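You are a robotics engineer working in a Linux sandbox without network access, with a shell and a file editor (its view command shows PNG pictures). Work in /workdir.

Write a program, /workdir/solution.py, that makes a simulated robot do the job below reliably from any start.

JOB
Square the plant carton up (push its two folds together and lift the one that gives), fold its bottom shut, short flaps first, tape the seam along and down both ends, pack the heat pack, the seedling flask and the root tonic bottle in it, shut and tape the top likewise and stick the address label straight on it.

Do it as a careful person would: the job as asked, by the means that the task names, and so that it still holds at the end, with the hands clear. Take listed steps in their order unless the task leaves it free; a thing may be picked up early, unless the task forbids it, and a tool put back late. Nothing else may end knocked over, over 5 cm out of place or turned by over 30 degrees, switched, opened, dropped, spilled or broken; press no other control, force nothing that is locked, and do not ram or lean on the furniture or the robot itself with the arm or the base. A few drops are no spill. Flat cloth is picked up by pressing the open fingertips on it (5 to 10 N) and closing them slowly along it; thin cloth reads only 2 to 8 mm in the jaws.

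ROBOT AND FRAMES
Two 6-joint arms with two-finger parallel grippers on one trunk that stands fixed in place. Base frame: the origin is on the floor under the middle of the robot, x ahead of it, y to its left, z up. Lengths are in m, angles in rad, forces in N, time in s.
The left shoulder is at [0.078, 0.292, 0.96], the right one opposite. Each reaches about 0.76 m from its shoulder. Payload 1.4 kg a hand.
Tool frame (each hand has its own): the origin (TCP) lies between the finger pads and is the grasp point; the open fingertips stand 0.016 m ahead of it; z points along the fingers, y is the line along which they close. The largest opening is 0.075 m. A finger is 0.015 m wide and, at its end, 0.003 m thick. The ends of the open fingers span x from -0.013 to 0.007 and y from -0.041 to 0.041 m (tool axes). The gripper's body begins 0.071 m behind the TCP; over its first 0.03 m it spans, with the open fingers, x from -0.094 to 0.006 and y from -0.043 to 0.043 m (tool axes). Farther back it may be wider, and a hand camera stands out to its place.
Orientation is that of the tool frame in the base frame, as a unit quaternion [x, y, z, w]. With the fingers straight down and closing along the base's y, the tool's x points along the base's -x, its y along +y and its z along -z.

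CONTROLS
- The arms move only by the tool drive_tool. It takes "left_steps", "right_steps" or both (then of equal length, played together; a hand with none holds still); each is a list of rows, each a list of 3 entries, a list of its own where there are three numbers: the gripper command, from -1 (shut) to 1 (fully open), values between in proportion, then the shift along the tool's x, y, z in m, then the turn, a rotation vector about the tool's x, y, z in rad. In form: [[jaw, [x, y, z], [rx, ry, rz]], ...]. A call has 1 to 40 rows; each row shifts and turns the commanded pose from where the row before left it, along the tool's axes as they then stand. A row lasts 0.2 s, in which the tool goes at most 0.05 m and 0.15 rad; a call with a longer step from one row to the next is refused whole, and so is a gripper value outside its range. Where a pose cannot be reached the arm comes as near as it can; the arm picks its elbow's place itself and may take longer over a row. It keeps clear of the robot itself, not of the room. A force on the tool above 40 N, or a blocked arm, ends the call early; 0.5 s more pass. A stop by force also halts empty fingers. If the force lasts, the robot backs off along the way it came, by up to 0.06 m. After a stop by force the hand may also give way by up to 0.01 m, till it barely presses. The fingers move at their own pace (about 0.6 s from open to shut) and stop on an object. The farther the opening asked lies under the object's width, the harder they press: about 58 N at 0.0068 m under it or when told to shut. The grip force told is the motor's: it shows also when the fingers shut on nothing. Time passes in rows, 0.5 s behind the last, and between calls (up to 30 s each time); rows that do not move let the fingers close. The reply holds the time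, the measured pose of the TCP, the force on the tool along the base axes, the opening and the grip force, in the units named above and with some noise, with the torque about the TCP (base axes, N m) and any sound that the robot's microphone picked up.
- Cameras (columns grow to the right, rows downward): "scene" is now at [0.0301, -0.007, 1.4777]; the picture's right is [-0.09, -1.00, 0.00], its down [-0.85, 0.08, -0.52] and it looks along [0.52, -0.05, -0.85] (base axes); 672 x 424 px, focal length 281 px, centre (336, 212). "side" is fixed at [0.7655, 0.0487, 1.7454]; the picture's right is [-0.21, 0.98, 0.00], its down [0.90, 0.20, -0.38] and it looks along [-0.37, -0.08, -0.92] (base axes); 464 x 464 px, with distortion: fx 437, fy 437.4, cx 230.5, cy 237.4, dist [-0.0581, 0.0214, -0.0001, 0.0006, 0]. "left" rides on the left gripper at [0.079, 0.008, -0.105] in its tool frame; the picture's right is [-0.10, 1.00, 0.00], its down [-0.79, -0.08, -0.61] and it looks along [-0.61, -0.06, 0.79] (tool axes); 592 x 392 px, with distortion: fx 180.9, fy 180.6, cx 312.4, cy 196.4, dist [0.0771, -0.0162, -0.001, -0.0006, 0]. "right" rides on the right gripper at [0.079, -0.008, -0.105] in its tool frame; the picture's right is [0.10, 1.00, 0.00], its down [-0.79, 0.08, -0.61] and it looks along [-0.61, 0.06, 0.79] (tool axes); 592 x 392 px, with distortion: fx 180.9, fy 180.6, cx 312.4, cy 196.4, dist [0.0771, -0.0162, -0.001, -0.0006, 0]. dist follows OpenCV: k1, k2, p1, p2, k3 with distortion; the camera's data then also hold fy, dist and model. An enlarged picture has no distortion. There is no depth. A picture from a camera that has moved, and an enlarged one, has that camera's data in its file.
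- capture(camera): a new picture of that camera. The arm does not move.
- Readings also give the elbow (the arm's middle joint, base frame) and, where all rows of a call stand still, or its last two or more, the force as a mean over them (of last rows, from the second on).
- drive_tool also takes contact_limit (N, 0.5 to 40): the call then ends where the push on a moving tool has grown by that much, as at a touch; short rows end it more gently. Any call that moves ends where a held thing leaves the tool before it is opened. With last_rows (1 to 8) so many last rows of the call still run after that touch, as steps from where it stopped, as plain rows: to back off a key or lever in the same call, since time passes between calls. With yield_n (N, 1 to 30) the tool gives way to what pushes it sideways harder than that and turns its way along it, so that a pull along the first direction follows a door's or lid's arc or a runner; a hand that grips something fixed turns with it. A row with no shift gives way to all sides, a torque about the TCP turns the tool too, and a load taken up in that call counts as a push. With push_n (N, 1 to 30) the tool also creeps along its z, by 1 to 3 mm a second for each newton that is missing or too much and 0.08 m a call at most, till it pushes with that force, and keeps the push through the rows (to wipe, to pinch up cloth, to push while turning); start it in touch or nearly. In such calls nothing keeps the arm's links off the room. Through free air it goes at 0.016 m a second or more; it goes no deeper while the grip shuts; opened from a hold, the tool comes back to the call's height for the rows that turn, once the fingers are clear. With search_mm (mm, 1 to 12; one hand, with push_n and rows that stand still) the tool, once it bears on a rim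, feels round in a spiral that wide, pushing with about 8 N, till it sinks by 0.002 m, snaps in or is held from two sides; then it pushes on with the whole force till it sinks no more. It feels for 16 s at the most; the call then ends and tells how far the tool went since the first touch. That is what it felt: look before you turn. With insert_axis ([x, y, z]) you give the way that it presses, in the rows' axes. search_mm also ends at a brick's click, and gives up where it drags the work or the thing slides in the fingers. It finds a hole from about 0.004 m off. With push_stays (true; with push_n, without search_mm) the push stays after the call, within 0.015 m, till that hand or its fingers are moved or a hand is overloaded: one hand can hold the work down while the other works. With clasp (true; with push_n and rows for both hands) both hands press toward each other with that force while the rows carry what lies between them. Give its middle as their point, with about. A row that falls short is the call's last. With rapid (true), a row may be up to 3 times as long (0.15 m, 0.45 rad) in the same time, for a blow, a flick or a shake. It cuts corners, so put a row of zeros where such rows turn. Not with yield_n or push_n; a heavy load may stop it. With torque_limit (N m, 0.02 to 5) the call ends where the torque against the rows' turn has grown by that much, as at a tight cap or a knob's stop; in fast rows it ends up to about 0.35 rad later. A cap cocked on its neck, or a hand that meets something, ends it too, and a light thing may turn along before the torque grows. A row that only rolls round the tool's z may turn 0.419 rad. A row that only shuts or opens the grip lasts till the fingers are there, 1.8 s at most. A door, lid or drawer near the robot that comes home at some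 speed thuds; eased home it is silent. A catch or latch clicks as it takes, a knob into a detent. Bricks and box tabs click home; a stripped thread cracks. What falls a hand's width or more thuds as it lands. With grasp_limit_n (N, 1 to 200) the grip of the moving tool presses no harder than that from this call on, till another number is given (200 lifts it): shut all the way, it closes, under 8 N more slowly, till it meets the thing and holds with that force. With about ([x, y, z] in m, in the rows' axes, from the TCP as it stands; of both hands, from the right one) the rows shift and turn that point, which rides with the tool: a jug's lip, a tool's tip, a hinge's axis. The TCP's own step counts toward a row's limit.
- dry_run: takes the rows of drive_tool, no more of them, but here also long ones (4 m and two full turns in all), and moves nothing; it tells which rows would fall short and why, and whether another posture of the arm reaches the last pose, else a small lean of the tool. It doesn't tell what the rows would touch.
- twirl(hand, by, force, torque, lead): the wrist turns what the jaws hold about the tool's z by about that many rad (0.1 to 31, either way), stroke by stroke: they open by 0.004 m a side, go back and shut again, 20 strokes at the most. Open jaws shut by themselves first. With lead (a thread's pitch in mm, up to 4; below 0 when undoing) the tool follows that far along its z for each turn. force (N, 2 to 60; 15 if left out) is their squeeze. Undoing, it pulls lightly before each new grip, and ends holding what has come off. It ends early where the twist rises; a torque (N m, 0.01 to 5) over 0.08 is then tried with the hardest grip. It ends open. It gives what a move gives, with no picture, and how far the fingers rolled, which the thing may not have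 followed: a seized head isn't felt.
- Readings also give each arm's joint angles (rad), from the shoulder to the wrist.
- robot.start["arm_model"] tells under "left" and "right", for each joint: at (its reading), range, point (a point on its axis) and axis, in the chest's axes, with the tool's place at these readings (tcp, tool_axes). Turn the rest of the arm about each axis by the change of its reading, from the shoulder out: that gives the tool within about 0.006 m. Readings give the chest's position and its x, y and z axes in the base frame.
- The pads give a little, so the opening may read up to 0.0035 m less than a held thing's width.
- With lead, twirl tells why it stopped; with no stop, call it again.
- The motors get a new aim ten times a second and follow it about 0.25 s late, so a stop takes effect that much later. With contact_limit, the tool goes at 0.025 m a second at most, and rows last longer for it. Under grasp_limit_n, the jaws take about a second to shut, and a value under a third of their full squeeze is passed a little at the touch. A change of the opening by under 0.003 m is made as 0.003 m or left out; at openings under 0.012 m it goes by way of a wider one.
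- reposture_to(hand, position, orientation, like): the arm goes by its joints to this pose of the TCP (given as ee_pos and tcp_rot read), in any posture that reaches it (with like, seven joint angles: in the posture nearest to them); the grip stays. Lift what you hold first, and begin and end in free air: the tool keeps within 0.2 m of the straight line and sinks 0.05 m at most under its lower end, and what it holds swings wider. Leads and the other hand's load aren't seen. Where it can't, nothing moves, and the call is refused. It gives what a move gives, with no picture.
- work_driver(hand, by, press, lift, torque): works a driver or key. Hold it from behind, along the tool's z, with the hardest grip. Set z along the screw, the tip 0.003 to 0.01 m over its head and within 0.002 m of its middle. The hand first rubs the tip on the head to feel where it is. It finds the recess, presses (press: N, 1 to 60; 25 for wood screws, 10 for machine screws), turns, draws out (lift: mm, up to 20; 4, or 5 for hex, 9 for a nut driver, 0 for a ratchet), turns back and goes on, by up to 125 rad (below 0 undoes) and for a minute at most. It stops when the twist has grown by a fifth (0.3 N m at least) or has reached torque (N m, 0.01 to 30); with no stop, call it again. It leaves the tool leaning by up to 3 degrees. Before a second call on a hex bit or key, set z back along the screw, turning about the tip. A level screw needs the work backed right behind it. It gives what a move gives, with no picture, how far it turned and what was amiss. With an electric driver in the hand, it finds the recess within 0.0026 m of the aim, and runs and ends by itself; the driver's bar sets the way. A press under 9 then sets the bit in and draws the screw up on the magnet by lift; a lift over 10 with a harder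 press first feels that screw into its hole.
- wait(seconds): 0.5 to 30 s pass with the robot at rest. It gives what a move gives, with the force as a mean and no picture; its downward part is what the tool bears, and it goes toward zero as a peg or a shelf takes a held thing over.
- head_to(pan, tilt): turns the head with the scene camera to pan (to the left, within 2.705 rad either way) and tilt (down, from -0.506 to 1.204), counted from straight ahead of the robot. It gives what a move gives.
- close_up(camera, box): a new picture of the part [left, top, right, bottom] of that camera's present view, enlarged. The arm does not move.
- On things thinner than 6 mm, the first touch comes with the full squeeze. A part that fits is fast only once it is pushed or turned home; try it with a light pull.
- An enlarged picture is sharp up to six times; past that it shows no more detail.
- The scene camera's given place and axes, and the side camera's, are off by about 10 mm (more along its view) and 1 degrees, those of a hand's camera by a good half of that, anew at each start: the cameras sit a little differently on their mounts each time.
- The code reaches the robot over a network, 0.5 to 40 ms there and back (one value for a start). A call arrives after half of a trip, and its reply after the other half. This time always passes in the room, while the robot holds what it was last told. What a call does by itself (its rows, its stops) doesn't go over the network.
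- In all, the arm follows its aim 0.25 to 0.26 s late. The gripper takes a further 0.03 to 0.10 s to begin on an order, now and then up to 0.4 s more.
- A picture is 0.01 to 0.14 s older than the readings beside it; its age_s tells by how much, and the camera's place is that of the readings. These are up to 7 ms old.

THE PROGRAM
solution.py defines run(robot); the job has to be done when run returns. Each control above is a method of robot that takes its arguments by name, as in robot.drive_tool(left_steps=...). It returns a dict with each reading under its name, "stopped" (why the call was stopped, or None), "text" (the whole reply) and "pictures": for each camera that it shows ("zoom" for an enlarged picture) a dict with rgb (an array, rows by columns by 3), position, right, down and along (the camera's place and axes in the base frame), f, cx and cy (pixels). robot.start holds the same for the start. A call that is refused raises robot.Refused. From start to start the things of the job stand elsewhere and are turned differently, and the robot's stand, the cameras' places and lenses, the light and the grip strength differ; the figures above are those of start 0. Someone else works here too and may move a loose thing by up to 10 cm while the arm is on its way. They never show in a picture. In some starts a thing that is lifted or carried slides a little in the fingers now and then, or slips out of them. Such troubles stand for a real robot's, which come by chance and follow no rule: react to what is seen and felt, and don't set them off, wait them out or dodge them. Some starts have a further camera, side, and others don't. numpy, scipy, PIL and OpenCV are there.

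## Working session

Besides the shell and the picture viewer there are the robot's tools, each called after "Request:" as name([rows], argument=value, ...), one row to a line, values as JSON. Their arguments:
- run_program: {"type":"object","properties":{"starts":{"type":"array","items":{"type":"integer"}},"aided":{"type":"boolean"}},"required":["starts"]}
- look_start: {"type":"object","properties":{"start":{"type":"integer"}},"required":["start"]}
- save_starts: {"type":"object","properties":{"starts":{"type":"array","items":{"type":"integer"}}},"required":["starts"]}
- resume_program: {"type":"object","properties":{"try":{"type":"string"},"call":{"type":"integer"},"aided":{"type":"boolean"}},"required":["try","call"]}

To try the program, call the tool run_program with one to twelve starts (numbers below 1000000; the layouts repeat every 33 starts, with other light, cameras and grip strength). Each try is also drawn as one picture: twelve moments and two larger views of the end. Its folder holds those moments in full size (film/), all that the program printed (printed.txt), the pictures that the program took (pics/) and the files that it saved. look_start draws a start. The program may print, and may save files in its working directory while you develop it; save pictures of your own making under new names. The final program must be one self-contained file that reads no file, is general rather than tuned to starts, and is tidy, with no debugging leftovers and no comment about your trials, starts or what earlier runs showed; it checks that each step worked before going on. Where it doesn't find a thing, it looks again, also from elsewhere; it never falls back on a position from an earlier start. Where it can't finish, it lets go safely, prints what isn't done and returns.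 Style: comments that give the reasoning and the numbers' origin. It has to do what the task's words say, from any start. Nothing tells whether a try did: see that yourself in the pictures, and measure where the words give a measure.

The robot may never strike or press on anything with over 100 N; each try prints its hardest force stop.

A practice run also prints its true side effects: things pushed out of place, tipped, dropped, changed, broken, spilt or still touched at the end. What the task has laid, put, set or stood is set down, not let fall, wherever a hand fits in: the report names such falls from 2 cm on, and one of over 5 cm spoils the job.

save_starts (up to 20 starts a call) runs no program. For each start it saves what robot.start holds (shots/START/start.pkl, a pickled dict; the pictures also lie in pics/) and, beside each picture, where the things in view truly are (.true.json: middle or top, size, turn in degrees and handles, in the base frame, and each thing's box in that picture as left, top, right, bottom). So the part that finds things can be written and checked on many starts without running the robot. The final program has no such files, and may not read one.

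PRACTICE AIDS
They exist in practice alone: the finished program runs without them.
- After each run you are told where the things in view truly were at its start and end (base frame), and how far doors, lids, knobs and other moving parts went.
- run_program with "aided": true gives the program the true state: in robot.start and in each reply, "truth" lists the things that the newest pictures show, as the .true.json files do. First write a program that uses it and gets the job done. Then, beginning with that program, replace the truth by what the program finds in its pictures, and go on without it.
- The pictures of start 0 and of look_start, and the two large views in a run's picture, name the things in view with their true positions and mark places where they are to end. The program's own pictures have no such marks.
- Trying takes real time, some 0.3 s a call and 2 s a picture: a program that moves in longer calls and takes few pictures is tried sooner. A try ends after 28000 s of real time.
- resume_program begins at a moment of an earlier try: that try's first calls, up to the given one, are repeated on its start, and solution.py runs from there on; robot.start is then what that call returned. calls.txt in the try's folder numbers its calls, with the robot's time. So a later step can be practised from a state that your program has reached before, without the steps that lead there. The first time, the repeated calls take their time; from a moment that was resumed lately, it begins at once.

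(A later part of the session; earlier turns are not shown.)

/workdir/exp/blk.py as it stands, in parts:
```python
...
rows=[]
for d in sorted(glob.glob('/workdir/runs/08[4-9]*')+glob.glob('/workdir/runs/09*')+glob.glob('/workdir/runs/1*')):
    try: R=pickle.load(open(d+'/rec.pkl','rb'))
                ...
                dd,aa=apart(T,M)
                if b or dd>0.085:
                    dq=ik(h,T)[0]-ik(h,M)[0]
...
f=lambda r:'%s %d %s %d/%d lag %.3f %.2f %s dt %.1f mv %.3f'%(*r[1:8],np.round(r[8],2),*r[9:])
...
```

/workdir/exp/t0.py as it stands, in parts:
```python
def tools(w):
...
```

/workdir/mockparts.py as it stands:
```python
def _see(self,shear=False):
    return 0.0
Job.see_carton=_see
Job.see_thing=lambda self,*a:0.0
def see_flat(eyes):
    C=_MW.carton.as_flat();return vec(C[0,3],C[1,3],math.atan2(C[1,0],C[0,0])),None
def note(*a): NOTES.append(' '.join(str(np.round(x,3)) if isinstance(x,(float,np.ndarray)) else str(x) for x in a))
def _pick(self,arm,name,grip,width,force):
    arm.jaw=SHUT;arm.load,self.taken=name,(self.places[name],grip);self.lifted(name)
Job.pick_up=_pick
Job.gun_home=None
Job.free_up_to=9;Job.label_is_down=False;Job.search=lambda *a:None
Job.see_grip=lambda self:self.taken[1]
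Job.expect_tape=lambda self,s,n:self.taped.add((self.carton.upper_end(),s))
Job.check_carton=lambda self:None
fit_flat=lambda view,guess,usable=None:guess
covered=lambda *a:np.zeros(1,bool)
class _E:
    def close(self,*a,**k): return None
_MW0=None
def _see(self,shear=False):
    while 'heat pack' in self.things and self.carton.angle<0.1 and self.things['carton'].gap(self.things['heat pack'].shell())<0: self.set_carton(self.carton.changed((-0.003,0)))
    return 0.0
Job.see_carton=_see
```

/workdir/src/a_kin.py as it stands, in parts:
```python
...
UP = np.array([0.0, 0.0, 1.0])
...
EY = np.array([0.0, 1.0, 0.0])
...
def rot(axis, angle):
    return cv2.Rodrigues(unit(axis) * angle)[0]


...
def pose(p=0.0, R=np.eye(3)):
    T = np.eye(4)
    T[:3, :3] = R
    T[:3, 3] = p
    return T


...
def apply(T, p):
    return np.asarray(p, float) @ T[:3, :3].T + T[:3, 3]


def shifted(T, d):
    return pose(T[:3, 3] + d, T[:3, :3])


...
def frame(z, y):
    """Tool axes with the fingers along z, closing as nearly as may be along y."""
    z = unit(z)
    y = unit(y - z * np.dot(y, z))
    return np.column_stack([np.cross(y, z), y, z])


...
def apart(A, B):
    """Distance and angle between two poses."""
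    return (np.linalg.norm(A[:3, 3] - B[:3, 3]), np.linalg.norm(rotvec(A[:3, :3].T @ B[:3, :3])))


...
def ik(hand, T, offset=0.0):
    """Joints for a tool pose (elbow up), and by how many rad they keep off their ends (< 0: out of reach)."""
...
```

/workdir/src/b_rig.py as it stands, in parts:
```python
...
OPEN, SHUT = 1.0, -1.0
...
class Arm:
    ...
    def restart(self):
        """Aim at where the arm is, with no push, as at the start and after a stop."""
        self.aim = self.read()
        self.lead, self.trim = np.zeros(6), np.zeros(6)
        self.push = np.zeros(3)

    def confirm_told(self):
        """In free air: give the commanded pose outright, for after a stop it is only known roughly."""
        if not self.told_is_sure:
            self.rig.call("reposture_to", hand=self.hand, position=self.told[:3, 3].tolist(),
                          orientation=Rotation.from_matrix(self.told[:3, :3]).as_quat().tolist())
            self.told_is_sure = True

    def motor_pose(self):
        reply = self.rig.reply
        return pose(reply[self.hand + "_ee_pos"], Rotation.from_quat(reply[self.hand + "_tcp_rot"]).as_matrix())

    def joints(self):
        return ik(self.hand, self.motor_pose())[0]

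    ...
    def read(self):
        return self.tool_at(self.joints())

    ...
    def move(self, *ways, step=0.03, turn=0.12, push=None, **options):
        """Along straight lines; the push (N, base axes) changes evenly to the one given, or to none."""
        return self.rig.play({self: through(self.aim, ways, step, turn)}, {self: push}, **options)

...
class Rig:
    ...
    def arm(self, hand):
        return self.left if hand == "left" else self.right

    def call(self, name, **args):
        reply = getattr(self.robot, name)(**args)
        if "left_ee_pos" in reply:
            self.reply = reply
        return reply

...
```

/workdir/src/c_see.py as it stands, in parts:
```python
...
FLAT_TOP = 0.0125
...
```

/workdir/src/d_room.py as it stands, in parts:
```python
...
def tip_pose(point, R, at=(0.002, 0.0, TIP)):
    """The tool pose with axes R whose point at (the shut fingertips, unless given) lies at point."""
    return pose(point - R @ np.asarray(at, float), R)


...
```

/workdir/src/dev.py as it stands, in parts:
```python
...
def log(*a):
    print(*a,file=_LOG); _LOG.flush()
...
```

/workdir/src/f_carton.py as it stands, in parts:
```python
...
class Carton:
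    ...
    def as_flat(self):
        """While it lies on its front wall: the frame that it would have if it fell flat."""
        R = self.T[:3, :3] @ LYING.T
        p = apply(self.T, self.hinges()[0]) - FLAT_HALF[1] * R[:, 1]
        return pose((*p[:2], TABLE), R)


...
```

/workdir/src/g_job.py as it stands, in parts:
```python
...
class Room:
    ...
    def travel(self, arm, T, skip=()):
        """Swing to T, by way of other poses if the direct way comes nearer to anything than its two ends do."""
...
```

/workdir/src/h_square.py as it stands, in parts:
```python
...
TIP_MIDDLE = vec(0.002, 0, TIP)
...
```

```bash
cd /workdir && sed -i "s#glob.glob('/workdir/runs/08\[4-9\]\*')#glob.glob('/workdir/runs/08[7-9]*')#; s#if b or dd>0.085:#if b or 0.2>dd>0.085:#; s#if r\[0\] and k not in seen.*#pass#; s#\[:24:2\]#[:60:4]#" exp/blk.py && cat >> exp/blk.py <<'E'
print('slow ones')
for r in [r for r in N if r[9]>0.2*r[5]+0.85][:12]: print(f(r))
E
python3 exp/blk.py; ./tl 101 68 474 479 -n;  ./tl 101 72 318 323 -n
```

```text
318 [0.1087 0.1172 0.1348 0.1391] [0.3039 0.3338 0.4222 0.4245] [0.0509 0.2879 0.2317 0.2856 0.3278 0.0635]
087_start36 329 r 3/3 lag 0.139 0.38 [ 0.01  0.15  0.09  0.15 -0.02 -0.01] dt 1.1 mv 0.007
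101_start68 678 r 2/2 lag 0.134 0.42 [ 0.01  0.19  0.01  0.21 -0.08  0.03] dt 1.5 mv 0.006
101_start68 677 r 2/2 lag 0.126 0.40 [ 0.01  0.2  -0.01  0.21 -0.07  0.02] dt 1.5 mv 0.007
096_start42 287 r 3/3 lag 0.123 0.34 [ 0.02  0.1   0.05  0.19  0.01 -0.01] dt 1.1 mv 0.006
096_start42 396 r 6/6 lag 0.120 0.31 [ 0.01  0.1   0.06  0.14  0.   -0.  ] dt 1.7 mv 0.001
096_start42 433 r 3/3 lag 0.119 0.30 [ 0.    0.12  0.04  0.14 -0.01 -0.01] dt 1.1 mv 0.007
099_start42 227 r 3/3 lag 0.119 0.31 [0.02 0.12 0.03 0.16 0.   0.  ] dt 1.2 mv 0.007
096_start42 482 r 3/3 lag 0.118 0.29 [ 0.    0.12  0.04  0.13 -0.   -0.01] dt 1.1 mv 0.007
097_start42 227 r 3/3 lag 0.117 0.30 [0.02 0.12 0.04 0.14 0.01 0.  ] dt 1.1 mv 0.009
096_start51 345 r 3/3 lag 0.114 0.31 [ 0.02  0.1   0.06  0.15  0.   -0.  ] dt 1.1 mv 0.003
096_start36 580 r 6/6 lag 0.113 0.33 [ 0.02  0.11  0.06  0.16 -0.    0.  ] dt 1.8 mv 0.006
092_start39 225 r 3/3 lag 0.113 0.31 [ 0.01  0.11  0.04  0.16 -0.02 -0.  ] dt 1.1 mv 0.006
096_start51 533 r 6/6 lag 0.112 0.30 [ 0.01  0.1   0.05  0.14 -0.02 -0.  ] dt 1.7 mv 0.001
096_start36 444 r 3/3 lag 0.112 0.32 [ 0.02  0.11  0.06  0.15 -0.01 -0.  ] dt 1.3 mv 0.003
101_start72 389 r 3/3 lag 0.112 0.30 [ 0.02  0.11  0.04  0.15 -0.    0.  ] dt 1.1 mv 0.006
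slow ones
092_start36 383 r 2/2 lag 0.097 0.31 [-0.    0.08  0.05  0.18  0.01  0.  ] dt 1.6 mv 0.014
092_start36 384 r 2/2 lag 0.109 0.35 [-0.    0.09  0.06  0.19  0.    0.  ] dt 1.5 mv 0.003
092_start42 380 r 2/2 lag 0.100 0.31 [ 0.    0.09  0.06  0.16 -0.   -0.  ] dt 1.4 mv 0.012
092_start42 381 r 2/2 lag 0.109 0.34 [-0.    0.09  0.06  0.19 -0.01 -0.  ] dt 1.4 mv 0.006
101_start68 578 r 2/2 lag 0.125 0.40 [ 0.01  0.19 -0.01  0.21 -0.07  0.02] dt 1.4 mv 0.008
101_start68 677 r 2/2 lag 0.126 0.40 [ 0.01  0.2  -0.01  0.21 -0.07  0.02] dt 1.5 mv 0.007
101_start68 678 r 2/2 lag 0.134 0.42 [ 0.01  0.19  0.01  0.21 -0.08  0.03] dt 1.5 mv 0.006
101_start68 685 r 1/1 lag 0.088 0.30 [ 0.05  0.23 -0.18  0.24 -0.12 -0.02] dt 1.2 mv 0.001
101_start69 368 r 2/2 lag 0.098 0.30 [-0.    0.08  0.06  0.15  0.01  0.  ] dt 1.5 mv 0.012
101_start69 817 r 2/2 lag 0.103 0.30 [-0.    0.09  0.06  0.15  0.01 -0.  ] dt 1.4 mv 0.013
101_start73 359 r 2/2 lag 0.098 0.31 [0.   0.09 0.05 0.17 0.   0.01] dt 1.4 mv 0.010
101_start76 507 r 2/2 lag 0.097 0.31 [-0.01  0.09  0.04  0.18  0.01 -0.01] dt 1.4 mv 0.013
474  l1 0.280 -0.079 1.078 F[-7,6,-7] o22 C 0.404 0.089 0.871 y-150 t90  | steer [-0.1266 -0.055 0.1396 5.7 0.55 ] [-0.1244 0.0013 -0.0579] None
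475  l4 0.281 -0.079 1.094 F[-4,-2,-8] o22 C 0.404 0.089 0.871 y-150 t90  rip | steer [-0.1266 -0.04 0.1396 5.7 1.1 ] [-0.1237 -0.0005 -0.0418] rip
476  l4 0.284 -0.078 1.111 F[-5,-3,-10] o22 C 0.404 0.089 0.871 y-150 t90  rip | steer [-0.1266 -0.022 0.1396 5.7 1.1 ] [-0.123 -0.0016 -0.0252] rip
477  l3 0.283 -0.077 1.125 F[-4,-2,-8] o22 C 0.404 0.089 0.871 y-150 t90  rip | steer [-0.1266 -0.008 0.1396 5.7 1.1 ] [-0.123 -0.0006 -0.0111] rip
478  l1 0.282 -0.077 1.127 F[0,-5,-4] o22 C 0.404 0.089 0.871 y-150 t90  | steer [-0.1266 -0.008 0.1396 2. 1.1 ] [-0.1252 -0.0007 -0.0092] None
479  l1 0.279 -0.074 1.099 F[-1,1,-1] o22 C 0.404 0.089 0.871 y-150 t90  STOP stopped in row 1 (left hand): the arm was blocked; the comma snap | 
319  l24 0.366 0.117 0.802 F[0,-1,4] o0 C 0.512 0.212 0.742 y-85 t0  | 
320  r30 0.516 0.109 0.819 F[-14,-10,1] o75 C 0.512 0.212 0.742 y-85 t0  | 
322  r3 0.517 0.111 0.770 F[-9,-8,3] o75 C 0.512 0.212 0.742 y-85 t0  | 
323  r3 0.519 0.113 0.773 F[0,0,0] o75 C 0.512 0.213 0.742 y-85 t0  STOP stopped in row 3 (right hand): the arm was blocked (hand on  | MISHAP stopped in row 3 (right hand): the arm was blocked (hand on something outside); the commanded pose is n
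```

```bash
cd /workdir && cat > exp/blk.py <<'E'
exec(open('/workdir/tools.py').read())
import glob
Ro=Rotation
rows=[]
for d in sorted(glob.glob('/workdir/runs/08[7-9]*')+glob.glob('/workdir/runs/09*')+glob.glob('/workdir/runs/1*')):
    try: R=pickle.load(open(d+'/rec.pkl','rb'))
    except Exception: continue
    last=None
    for r in R:
        x=r['r']
        if r['name']=='drive_tool' and last and 'told' in r and not x['stopped']:
            for h in('left','right'):
                st=r['args'].get(h+'_steps')
                if not st: continue
                T=r['told'][h].copy()
                for a in st:
                    D=np.eye(4);D[:3,3]=a[1];D[:3,:3]=Ro.from_rotvec(a[2]).as_matrix();T=T@D
                M,M0=[pose(y[h+'_ee_pos'],Ro.from_quat(y[h+'_tcp_rot']).as_matrix()) for y in (x,last)]
                dd,aa=apart(T,M)
                if 0.2>dd>0.03: rows.append((dd,aa,*apart(M,M0),apart(T,r['told'][h])[0],np.linalg.norm(x[h+'_contact_force']),len(st),x['time']-last['time']))
        if 'left_ee_pos' in x: last=x
A=np.array(rows)
for lo,hi in((.03,.04),(.04,.05),(.05,.06),(.06,.08),(.08,.1),(.1,.11),(.11,.2)):
    B=A[(A[:,0]>=lo)&(A[:,0]<hi)]
    print(lo,hi,len(B),'moved mm',np.sort(B[:,2]*1000)[:8].round(1),'rot',np.sort(B[:,3]*1000)[:6].round(0),'F min',np.sort(B[:,5])[:4].round(0))
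E
python3 exp/blk.py; python3 - <<'E'
import pickle
R={r['n']:r for r in pickle.load(open('/workdir/runs/101_start68/rec.pkl','rb'))}
print(R[479]['r']['text'][:700]);print(R[479]['args'])
E
```

```text
0.03 0.04 602 moved mm [0.1 0.2 0.2 0.3 0.3 0.3 0.4 0.4] rot [0. 0. 0. 0. 0. 2.] F min [1. 1. 1. 1.]
0.04 0.05 451 moved mm [0.1 0.2 0.3 0.3 0.3 0.3 0.4 0.4] rot [0. 0. 0. 2. 2. 2.] F min [0. 1. 1. 1.]
0.05 0.06 311 moved mm [0.4 0.5 0.5 0.6 0.6 0.7 0.7 0.7] rot [0. 0. 1. 2. 2. 2.] F min [1. 1. 2. 2.]
0.06 0.08 275 moved mm [0.1 0.1 0.1 0.5 0.6 0.9 0.9 1. ] rot [0. 0. 0. 0. 2. 2.] F min [1. 2. 3. 4.]
0.08 0.1 121 moved mm [0.1 0.2 0.4 0.4 0.8 1.  1.2 1.3] rot [0. 2. 2. 2. 2. 3.] F min [1. 1. 2. 2.]
0.1 0.11 125 moved mm [0.3 0.4 0.6 0.6 0.7 0.7 0.7 0.7] rot [0. 0. 2. 2. 3. 3.] F min [1. 1. 2. 2.]
0.11 0.2 109 moved mm [0.5 0.6 0.6 0.6 0.6 0.7 0.7 0.7] rot [0. 2. 2. 2. 3. 3.] F min [4. 4. 5. 5.]
time: 676.7
left_ee_pos: [0.2789, -0.0741, 1.0988]
left_tcp_rot: [0.394, 0.598, -0.33, 0.615]
left_contact_force: [-0.6, 0.6, -1.4]
left_wrist_torque: [-0.07, -0.04, -0.03]
left_opening: 0.0217
left_gripper_force: 54.2
left_joint angles: [1.035, -0.265, 0.0, 2.342, -0.48, 1.531, -0.093]
left_elbow: [0.0349, 0.342, 1.2149]
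right_ee_pos: [0.4952, 0.0384, 0.948]
right_tcp_rot: [0.598, -0.588, -0.409, -0.361]
right_contact_force: [-0.4, -0.3, 0.7]
right_wrist_torque: [0.15, -0.08, 0.06]
right_opening: 0.075
right_gripper_force: 0.0
right_joint angles: [0.429, 0.733, 0.0, 1.25, 0.487, 0.545, -0.768]
right_elbow: [0.2391, -0.2179, 1.1561]
left joints allow a turn about the tool's z of: [1.92, -2.0
{'left_steps': [[-1.0, [-0.008825710163233191, 0.003323257447253647, 0.001956908046806649], [0.009573399928761144, -0.01323530632489223, 0.00039647575757862703]]]}
```

```bash
cd /workdir && python3 - <<'E'
s=open('exp/blk.py').read()
s=s.replace("rows.append((dd,aa,","rows.append((dd,apart(T,M0)[0]-dd,").split("A=np.array")[0]+'''
A=np.array(rows)
for lo,hi in((.03,.04),(.04,.045),(.045,.05),(.05,.055),(.055,.06),(.06,.08),(.08,.1),(.1,.11),(.11,.2)):
    B=A[(A[:,0]>=lo)&(A[:,0]<hi)];B=B[np.argsort(B[:,1])]
    print(lo,hi,len(B),'neg',(B[:,1]<0).sum(),' '.join('%.1f(c%.0f,r%d)'%(b[1]*1000,b[4]*1000,b[6]) for b in B[:7]))
B=A[(A[:,0]>0.05)&(A[:,4]>0.03)];B=B[np.argsort(B[:,1])];print(' '.join('%.1f(c%.0f,l%.0f)'%(b[1]*1000,b[4]*1000,b[0]*1000) for b in B[:14]))
'''
exec(s)
E
```

```text
0.03 0.04 602 neg 63 -19.5(c20,r1) -18.0(c19,r1) -12.4(c39,r2) -11.5(c30,r4) -11.5(c4,r1) -11.3(c71,r2) -11.0(c70,r2)
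0.04 0.045 250 neg 37 -31.5(c39,r1) -19.1(c44,r5) -17.5(c4,r1) -17.1(c47,r3) -14.5(c47,r3) -14.5(c51,r3) -7.2(c37,r5)
0.045 0.05 201 neg 26 -35.4(c36,r1) -35.0(c37,r1) -32.0(c39,r1) -20.4(c16,r4) -15.2(c30,r1) -6.7(c70,r2) -5.9(c37,r5)
0.05 0.055 159 neg 18 -16.3(c30,r1) -15.4(c38,r4) -13.5(c38,r4) -13.4(c12,r2) -12.6(c35,r4) -11.2(c8,r1) -11.1(c28,r4)
0.055 0.06 152 neg 11 -37.1(c67,r2) -5.2(c11,r1) -3.7(c13,r2) -2.8(c11,r1) -2.7(c8,r1) -2.0(c16,r1) -0.8(c14,r1)
0.06 0.08 275 neg 21 -43.7(c73,r2) -25.5(c24,r5) -17.8(c20,r5) -13.1(c33,r4) -2.7(c36,r16) -1.8(c47,r16) -1.6(c12,r2)
0.08 0.1 121 neg 27 -90.1(c85,r3) -89.0(c86,r3) -88.3(c84,r3) -87.5(c82,r3) -87.4(c85,r3) -69.8(c93,r5) -69.7(c95,r5)
0.1 0.11 125 neg 33 -1.3(c6,r3) -1.2(c6,r3) -1.2(c6,r3) -1.2(c6,r3) -1.1(c34,r1) -1.1(c0,r1) -0.9(c13,r2)
0.11 0.2 109 neg 32 -3.4(c6,r3) -3.1(c6,r3) -2.5(c6,r3) -2.5(c6,r3) -2.5(c6,r3) -2.4(c6,r3) -2.4(c6,r3)
-90.1(c85,l90) -89.0(c86,l89) -88.3(c84,l88) -87.5(c82,l87) -87.4(c85,l87) -69.8(c93,l85) -69.7(c95,l84) -69.7(c87,l85) -67.6(c96,l84) -67.2(c95,l85) -66.4(c95,l82) -43.7(c73,l67) -39.7(c72,l87) -37.1(c67,l60)
```

```bash
cd /workdir && cat > exp/blk2.py <<'E'
def main(w):
    rig=w.rig;arm=rig.right;C=w.carton.as_flat()
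    arm.jaw,arm.push_at=SHUT,TIP_MIDDLE
    T=tip_pose(apply(C,(0,-0.06,FLAT_TOP)),rot(UP,0.6)@rot(EY,-0.6)@frame(-UP,EY))
    w.travel(arm,shifted(T,0.03*UP))
    def press(F):
        for _ in range(3):
            try:
                arm.move(shifted(T,0.012*UP));arm.confirm_told();arm.move(T,push=-F*UP,step=0.004);return
            except Mishap: log('press blocked')
    def row(d=(0,0,0),r=(0,0,0)): return [-1.0,list(d),list(r)]
    kinds={'still1':lambda k:[row()],'still2':lambda k:[row()]*2,'still5':lambda k:[row()]*5,'still15':lambda k:[row()]*15,
      'z1':lambda k:[row((0,0,0.004*(-1)**k))],'z3':lambda k:[row((0,0,0.002*(-1)**k))]*3,'z8':lambda k:[row((0,0,0.001*(-1)**k))]*8,
      'roll1':lambda k:[row(r=(0,0,0.06*(-1)**k))],'still5roll':lambda k:[row()]*5+[row(r=(0,0,0.06*(-1)**k))]}
    for F in (5,8,11,14):
        press(F);log('F',F,'lag',np.round(apart(arm.told,arm.motor_pose()),3),np.round(ik('right',arm.told)[0]-arm.joints(),2))
        for name,f in kinds.items():
            out=[]
            for k in range(4):
                t0=rig.reply['time'];r=rig.call('drive_tool',right_steps=f(k))
                if r['stopped']:
                    out.append('B%s@%.1f'%(r['stopped'].split()[3],r['time']-t0));arm.told=arm.motor_pose();arm.told_is_sure=False;arm.restart();press(F)
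                    break
                out.append('.')
            log('  R',name,''.join(out))
E
./mk exp/blk2.py 101 2 73
```

```text
resume try runs/101_start73 call 175
```

Request:
resume_program(try="runs/101_start73", call=175)

```text
start 73: the program ran to its end; ended at 420 s after 153 calls; force stops 0; side effects: mo carton back is still touched; picture: runs/102_start73/film.png
truly, at the start (base frame, m): plant carton middle [0.423, 0.044, 0.742], turned -96.0 degrees; heat pack middle [0.535, 0.23, 0.751], turned 89.0 degrees; plant carton inside top [0.373, 0.049, 0.818], turned -96.0 degrees; seedling flask middle [0.387, 0.239, 0.779], turned 101.0 degrees; root tonic bottle middle [0.465, 0.23, 0.781], turned 10.0 degrees; address label middle [0.601, -0.338, 0.815], turned -94.0 degrees; plant carton back bottom flap middle [0.315, -0.096, 0.751], turned to 0.0 degrees (shut 90.0, open 0.0); plant carton front bottom flap middle [0.329, 0.053, 0.742], turned to 0.0 degrees (shut 90.0, open 0.0); plant carton left bottom flap middle [0.336, 0.088, 0.748], turned to 0.0 degrees (shut 90.0, open 0.0); plant carton back wall middle [0.408, -0.105, 0.751], turned to 178.0 degrees (shut 90.0, open 0.0); plant carton left wall middle [0.426, 0.079, 0.748], turned to 2.0 degrees (shut 90.0, open 0.0); plant carton back top flap middle [0.502, -0.114, 0.751], turned to 0.0 degrees (shut 90.0, open 0.0); plant carton front top flap middle [0.516, 0.035, 0.742], turned to 0.0 degrees (shut 90.0, open 0.0); plant carton left top flap middle [0.515, 0.071, 0.748], turned to 0.0 degrees (shut 90.0, open 0.0); green tape gun middle [0.601, 0.365, 0.769], turned 0.0 degrees
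truly, at the end (base frame, m): plant carton middle [0.435, 0.05, 0.746], turned -97.0 degrees; heat pack middle [0.577, 0.388, 0.751], turned -170.0 degrees; plant carton inside top [0.386, 0.054, 0.822], turned -97.0 degrees; seedling flask middle [0.343, 0.392, 0.779], turned 120.0 degrees; root tonic bottle middle [0.484, 0.392, 0.781], turned 14.0 degrees; address label middle [0.601, -0.338, 0.815], turned -94.0 degrees; plant carton back wall middle [0.418, -0.099, 0.749], turned to 178.0 degrees (shut 90.0, open 0.0); plant carton back bottom flap middle [0.324, -0.088, 0.749], turned to 0.0 degrees (shut 90.0, open 0.0); plant carton back top flap middle [0.511, -0.11, 0.749], turned to 0.0 degrees (shut 90.0, open 0.0); plant carton front bottom flap middle [0.342, 0.061, 0.746], turned to 0.0 degrees (shut 90.0, open 0.0); plant carton left wall middle [0.439, 0.085, 0.753], turned to 2.0 degrees (shut 90.0, open 0.0); plant carton front top flap middle [0.528, 0.039, 0.746], turned to -0.0 degrees (shut 90.0, open 0.0); plant carton left bottom flap middle [0.35, 0.096, 0.753], turned to 0.0 degrees (shut 90.0, open 0.0); plant carton left top flap middle [0.529, 0.075, 0.753], turned to 0.0 degrees (shut 90.0, open 0.0); green tape gun middle [0.245, 0.63, 0.769], turned -23.0 degrees; label feeder middle [0.626, -0.34, 0.777], turned -94.0 degrees
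truly, parts that move: plant carton back bottom flap turns from 90 (shut) to 0 (open) degrees: 0 at the start, 0 to 0 on the way, 0 at the end; plant carton front bottom flap turns from 90 (shut) to 0 (open) degrees: 0 at the start, 0 to 0 on the way, 0 at the end; plant carton left bottom flap turns from 90 (shut) to 0 (open) degrees: 0 at the start, 0 to 0 on the way, 0 at the end; plant carton back wall turns from 90 (shut) to 0 (open) degrees: 178 at the start, 178 to 178 on the way, 178 at the end; plant carton left wall turns from 90 (shut) to 0 (open) degrees: 2 at the start, 2 to 2 on the way, 2 at the end; plant carton back top flap turns from 90 (shut) to 0 (open) degrees: 0 at the start, 0 to 0 on the way, 0 at the end; plant carton front top flap turns from 90 (shut) to 0 (open) degrees: 0 at the start, 0 to 0 on the way, -0 at the end; plant carton left top flap turns from 90 (shut) to 0 (open) degrees: 0 at the start, 0 to 0 on the way, 0 at the end
```

```bash
cd /workdir && grep -v '!!' runs/102_start73/log.txt | tr '\n' ' ' | sed 's/F [0-9]/\n&/g; s/  R//g' | cut -c1-400
```

```text
F 5 lag [0.031 0.074] [ 0.    0.06  0.02 -0.    0.   -0.  ]  still1 ....  still2 ....  still5 ....  still15 ....  z1 ....  z3 ....  z8 ....  roll1 ....  still5roll .... 
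F 8 lag [0.047 0.118] [ 0.    0.07  0.03  0.02 -0.   -0.  ]  still1 ....  still2 ....  still5 ....  still15 ....  z1 ....  z3 ....  z8 ....  roll1 ....  still5roll .... 
F 11 lag [0.062 0.176] [ 0.    0.09  0.03  0.06 -0.   -0.  ]  still1 ....  still2 ....  still5 ....  still15 ....  z1 ....  z3 ....  z8 ....  roll1 ....  still5roll .... 
F 14 lag [0.077 0.215] [ 0.    0.1   0.05  0.06 -0.01 -0.  ]  still1 ....  still2 ....  still5 ....  still15 ....  z1 ....  z3 ....  z8 ....  roll1 ....  still5roll .... 
```

```bash
cd /workdir && sed -i 's/for F in (5,8,11,14):/MOST_GIVE[:]=0.2,0.6\n    for F in (16,17.5,19,20.5,22,24):/; s/for k in range(4):/for k in range(2):/' exp/blk2.py && ./mk exp/blk2.py 101 2 73
```

```text
resume try runs/101_start73 call 175
```

Request:
resume_program(try="runs/101_start73", call=175)

```text
start 73: the program ran to its end; ended at 379 s after 131 calls; force stops 5, the hardest at 43 N; side effects: mo carton back is still touched; picture: runs/103_start73/film.png
truly, at the start (base frame, m): plant carton middle [0.423, 0.044, 0.742], turned -96.0 degrees; heat pack middle [0.535, 0.23, 0.751], turned 89.0 degrees; plant carton inside top [0.373, 0.049, 0.818], turned -96.0 degrees; seedling flask middle [0.387, 0.239, 0.779], turned 101.0 degrees; root tonic bottle middle [0.465, 0.23, 0.781], turned 10.0 degrees; address label middle [0.601, -0.338, 0.815], turned -94.0 degrees; plant carton back bottom flap middle [0.315, -0.096, 0.751], turned to 0.0 degrees (shut 90.0, open 0.0); plant carton front bottom flap middle [0.329, 0.053, 0.742], turned to 0.0 degrees (shut 90.0, open 0.0); plant carton left bottom flap middle [0.336, 0.088, 0.748], turned to 0.0 degrees (shut 90.0, open 0.0); plant carton back wall middle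 [0.408, -0.105, 0.751], turned to 178.0 degrees (shut 90.0, open 0.0); plant carton left wall middle [0.426, 0.079, 0.748], turned to 2.0 degrees (shut 90.0, open 0.0); plant carton back top flap middle [0.502, -0.114, 0.751], turned to 0.0 degrees (shut 90.0, open 0.0); plant carton front top flap middle [0.516, 0.035, 0.742], turned to 0.0 degrees (shut 90.0, open 0.0); plant carton left top flap middle [0.515, 0.071, 0.748], turned to 0.0 degrees (shut 90.0, open 0.0); green tape gun middle [0.601, 0.365, 0.769], turned 0.0 degrees
truly, at the end (base frame, m): heat pack middle [0.577, 0.388, 0.751], turned -170.0 degrees; plant carton inside top [0.386, 0.053, 0.822], turned -98.0 degrees; seedling flask middle [0.343, 0.392, 0.779], turned 120.0 degrees; root tonic bottle middle [0.484, 0.392, 0.781], turned 14.0 degrees; address label middle [0.601, -0.338, 0.815], turned -94.0 degrees; plant carton back wall middle [0.413, -0.101, 0.749], turned to 178.0 degrees (shut 90.0, open 0.0); plant carton back bottom flap middle [0.32, -0.087, 0.749], turned to 0.0 degrees (shut 90.0, open 0.0); plant carton back top flap middle [0.506, -0.114, 0.749], turned to 0.0 degrees (shut 90.0, open 0.0); plant carton front bottom flap middle [0.342, 0.062, 0.746], turned to 0.0 degrees (shut 90.0, open 0.0); plant carton left wall middle [0.44, 0.082, 0.753], turned to 2.0 degrees (shut 90.0, open 0.0); plant carton front top flap middle [0.528, 0.034, 0.746], turned to 0.0 degrees (shut 90.0, open 0.0); plant carton left bottom flap middle [0.351, 0.096, 0.753], turned to 0.1 degrees (shut 90.0, open 0.0); plant carton left top flap middle [0.529, 0.069, 0.753], turned to 0.1 degrees (shut 90.0, open 0.0); green tape gun middle [0.245, 0.63, 0.769], turned -23.0 degrees; label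 feeder middle [0.626, -0.34, 0.777], turned -94.0 degrees; carton leaflet middle [0.778, 0.032, 0.873], turned -101.0 degrees
truly, parts that move: plant carton back bottom flap turns from 90 (shut) to 0 (open) degrees: 0 at the start, 0 to 0 on the way, 0 at the end; plant carton front bottom flap turns from 90 (shut) to 0 (open) degrees: 0 at the start, 0 to 0 on the way, 0 at the end; plant carton left bottom flap turns from 90 (shut) to 0 (open) degrees: 0 at the start, 0 to 0.1 on the way, 0.1 at the end; plant carton back wall turns from 90 (shut) to 0 (open) degrees: 178 at the start, 178 to 178 on the way, 178 at the end; plant carton left wall turns from 90 (shut) to 0 (open) degrees: 2 at the start, 2 to 2 on the way, 2 at the end; plant carton back top flap turns from 90 (shut) to 0 (open) degrees: 0 at the start, 0 to 0 on the way, 0 at the end; plant carton front top flap turns from 90 (shut) to 0 (open) degrees: 0 at the start, 0 to 0 on the way, 0 at the end; plant carton left top flap turns from 90 (shut) to 0 (open) degrees: 0 at the start, 0 to 0.1 on the way, 0.1 at the end
```

```bash
cd /workdir && grep -v '!!' runs/103_start73/log.txt | tr '\n' ' ' | sed 's/F [0-9]/\n&/g; s/  R//g; s/press blocked/pb/g' | cut -c1-400
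```

```text
F 16 lag [0.087 0.255] [ 0.    0.12  0.05  0.09 -0.   -0.  ]  still1 ..  still2 ..  still5 ..  still15 ..  z1 ..  z3 ..  z8 ..  roll1 ..  still5roll .. 
F 17.5 lag [0.09  0.262] [ 0.    0.11  0.06  0.09 -0.    0.  ]  still1 ..  still2 ..  still5 ..  still15 ..  z1 ..  z3 ..  z8 ..  roll1 ..  still5roll .. 
F 19 lag [0.098 0.285] [ 0.    0.12  0.06  0.1  -0.    0.  ]  still1 ..  still2 ..  still5 ..  still15 ..  z1 ..  z3 ..  z8 ..  roll1 ..  still5roll .. 
F 20.5 lag [0.103 0.309] [ 0.    0.13  0.06  0.12 -0.   -0.  ]  still1 ..  still2 ..  still5 ..  still15 ..  z1 ..  z3 ..  z8 ..  roll1 ..  still5roll .. 
F 22 lag [0.108 0.322] [ 0.01  0.14  0.06  0.12 -0.01  0.  ]  still1 ..  still2 ..  still5 ..  still15 ..  z1 ..  z3 B3@1.4  z8 B7@1.9  roll1 ..  still5roll .. 
F 24 lag [0.119 0.352] [ 0.01  0.15  0.08  0.13 -0.    0.  ]  still1 ..  still2 ..  still5 ..  still15 ..  z1 B1@0.9  z3 B3@1.2  z8 B5@1.4  roll1 ..  still5roll .. 
```

```bash
cd /workdir && ls && wc -l src/*.py
```

```text
__pycache__
dg
ed.py
exp
last
layouts.pkl
lg
mj
mk
mockparts.py
mockrun
mont
pics
runs
shots
solution.py
src
src_old10
src_old11
src_old12
src_old8
src_old9
start0
tl
tools.py
   145 src/a_kin.py
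   242 src/b_rig.py
   212 src/c_see.py
   105 src/d_room.py
    97 src/dev.py
   173 src/e_cal.py
   157 src/f_carton.py
   130 src/f_things.py
   124 src/g_job.py
   120 src/g_look.py
   206 src/h_hold.py
    96 src/h_i_turn.py
   259 src/h_square.py
   110 src/j_fold.py
   262 src/k_tape.py
   205 src/l_pack.py
    82 src/m_label.py
   118 src/x_job.py
  2843 total
```

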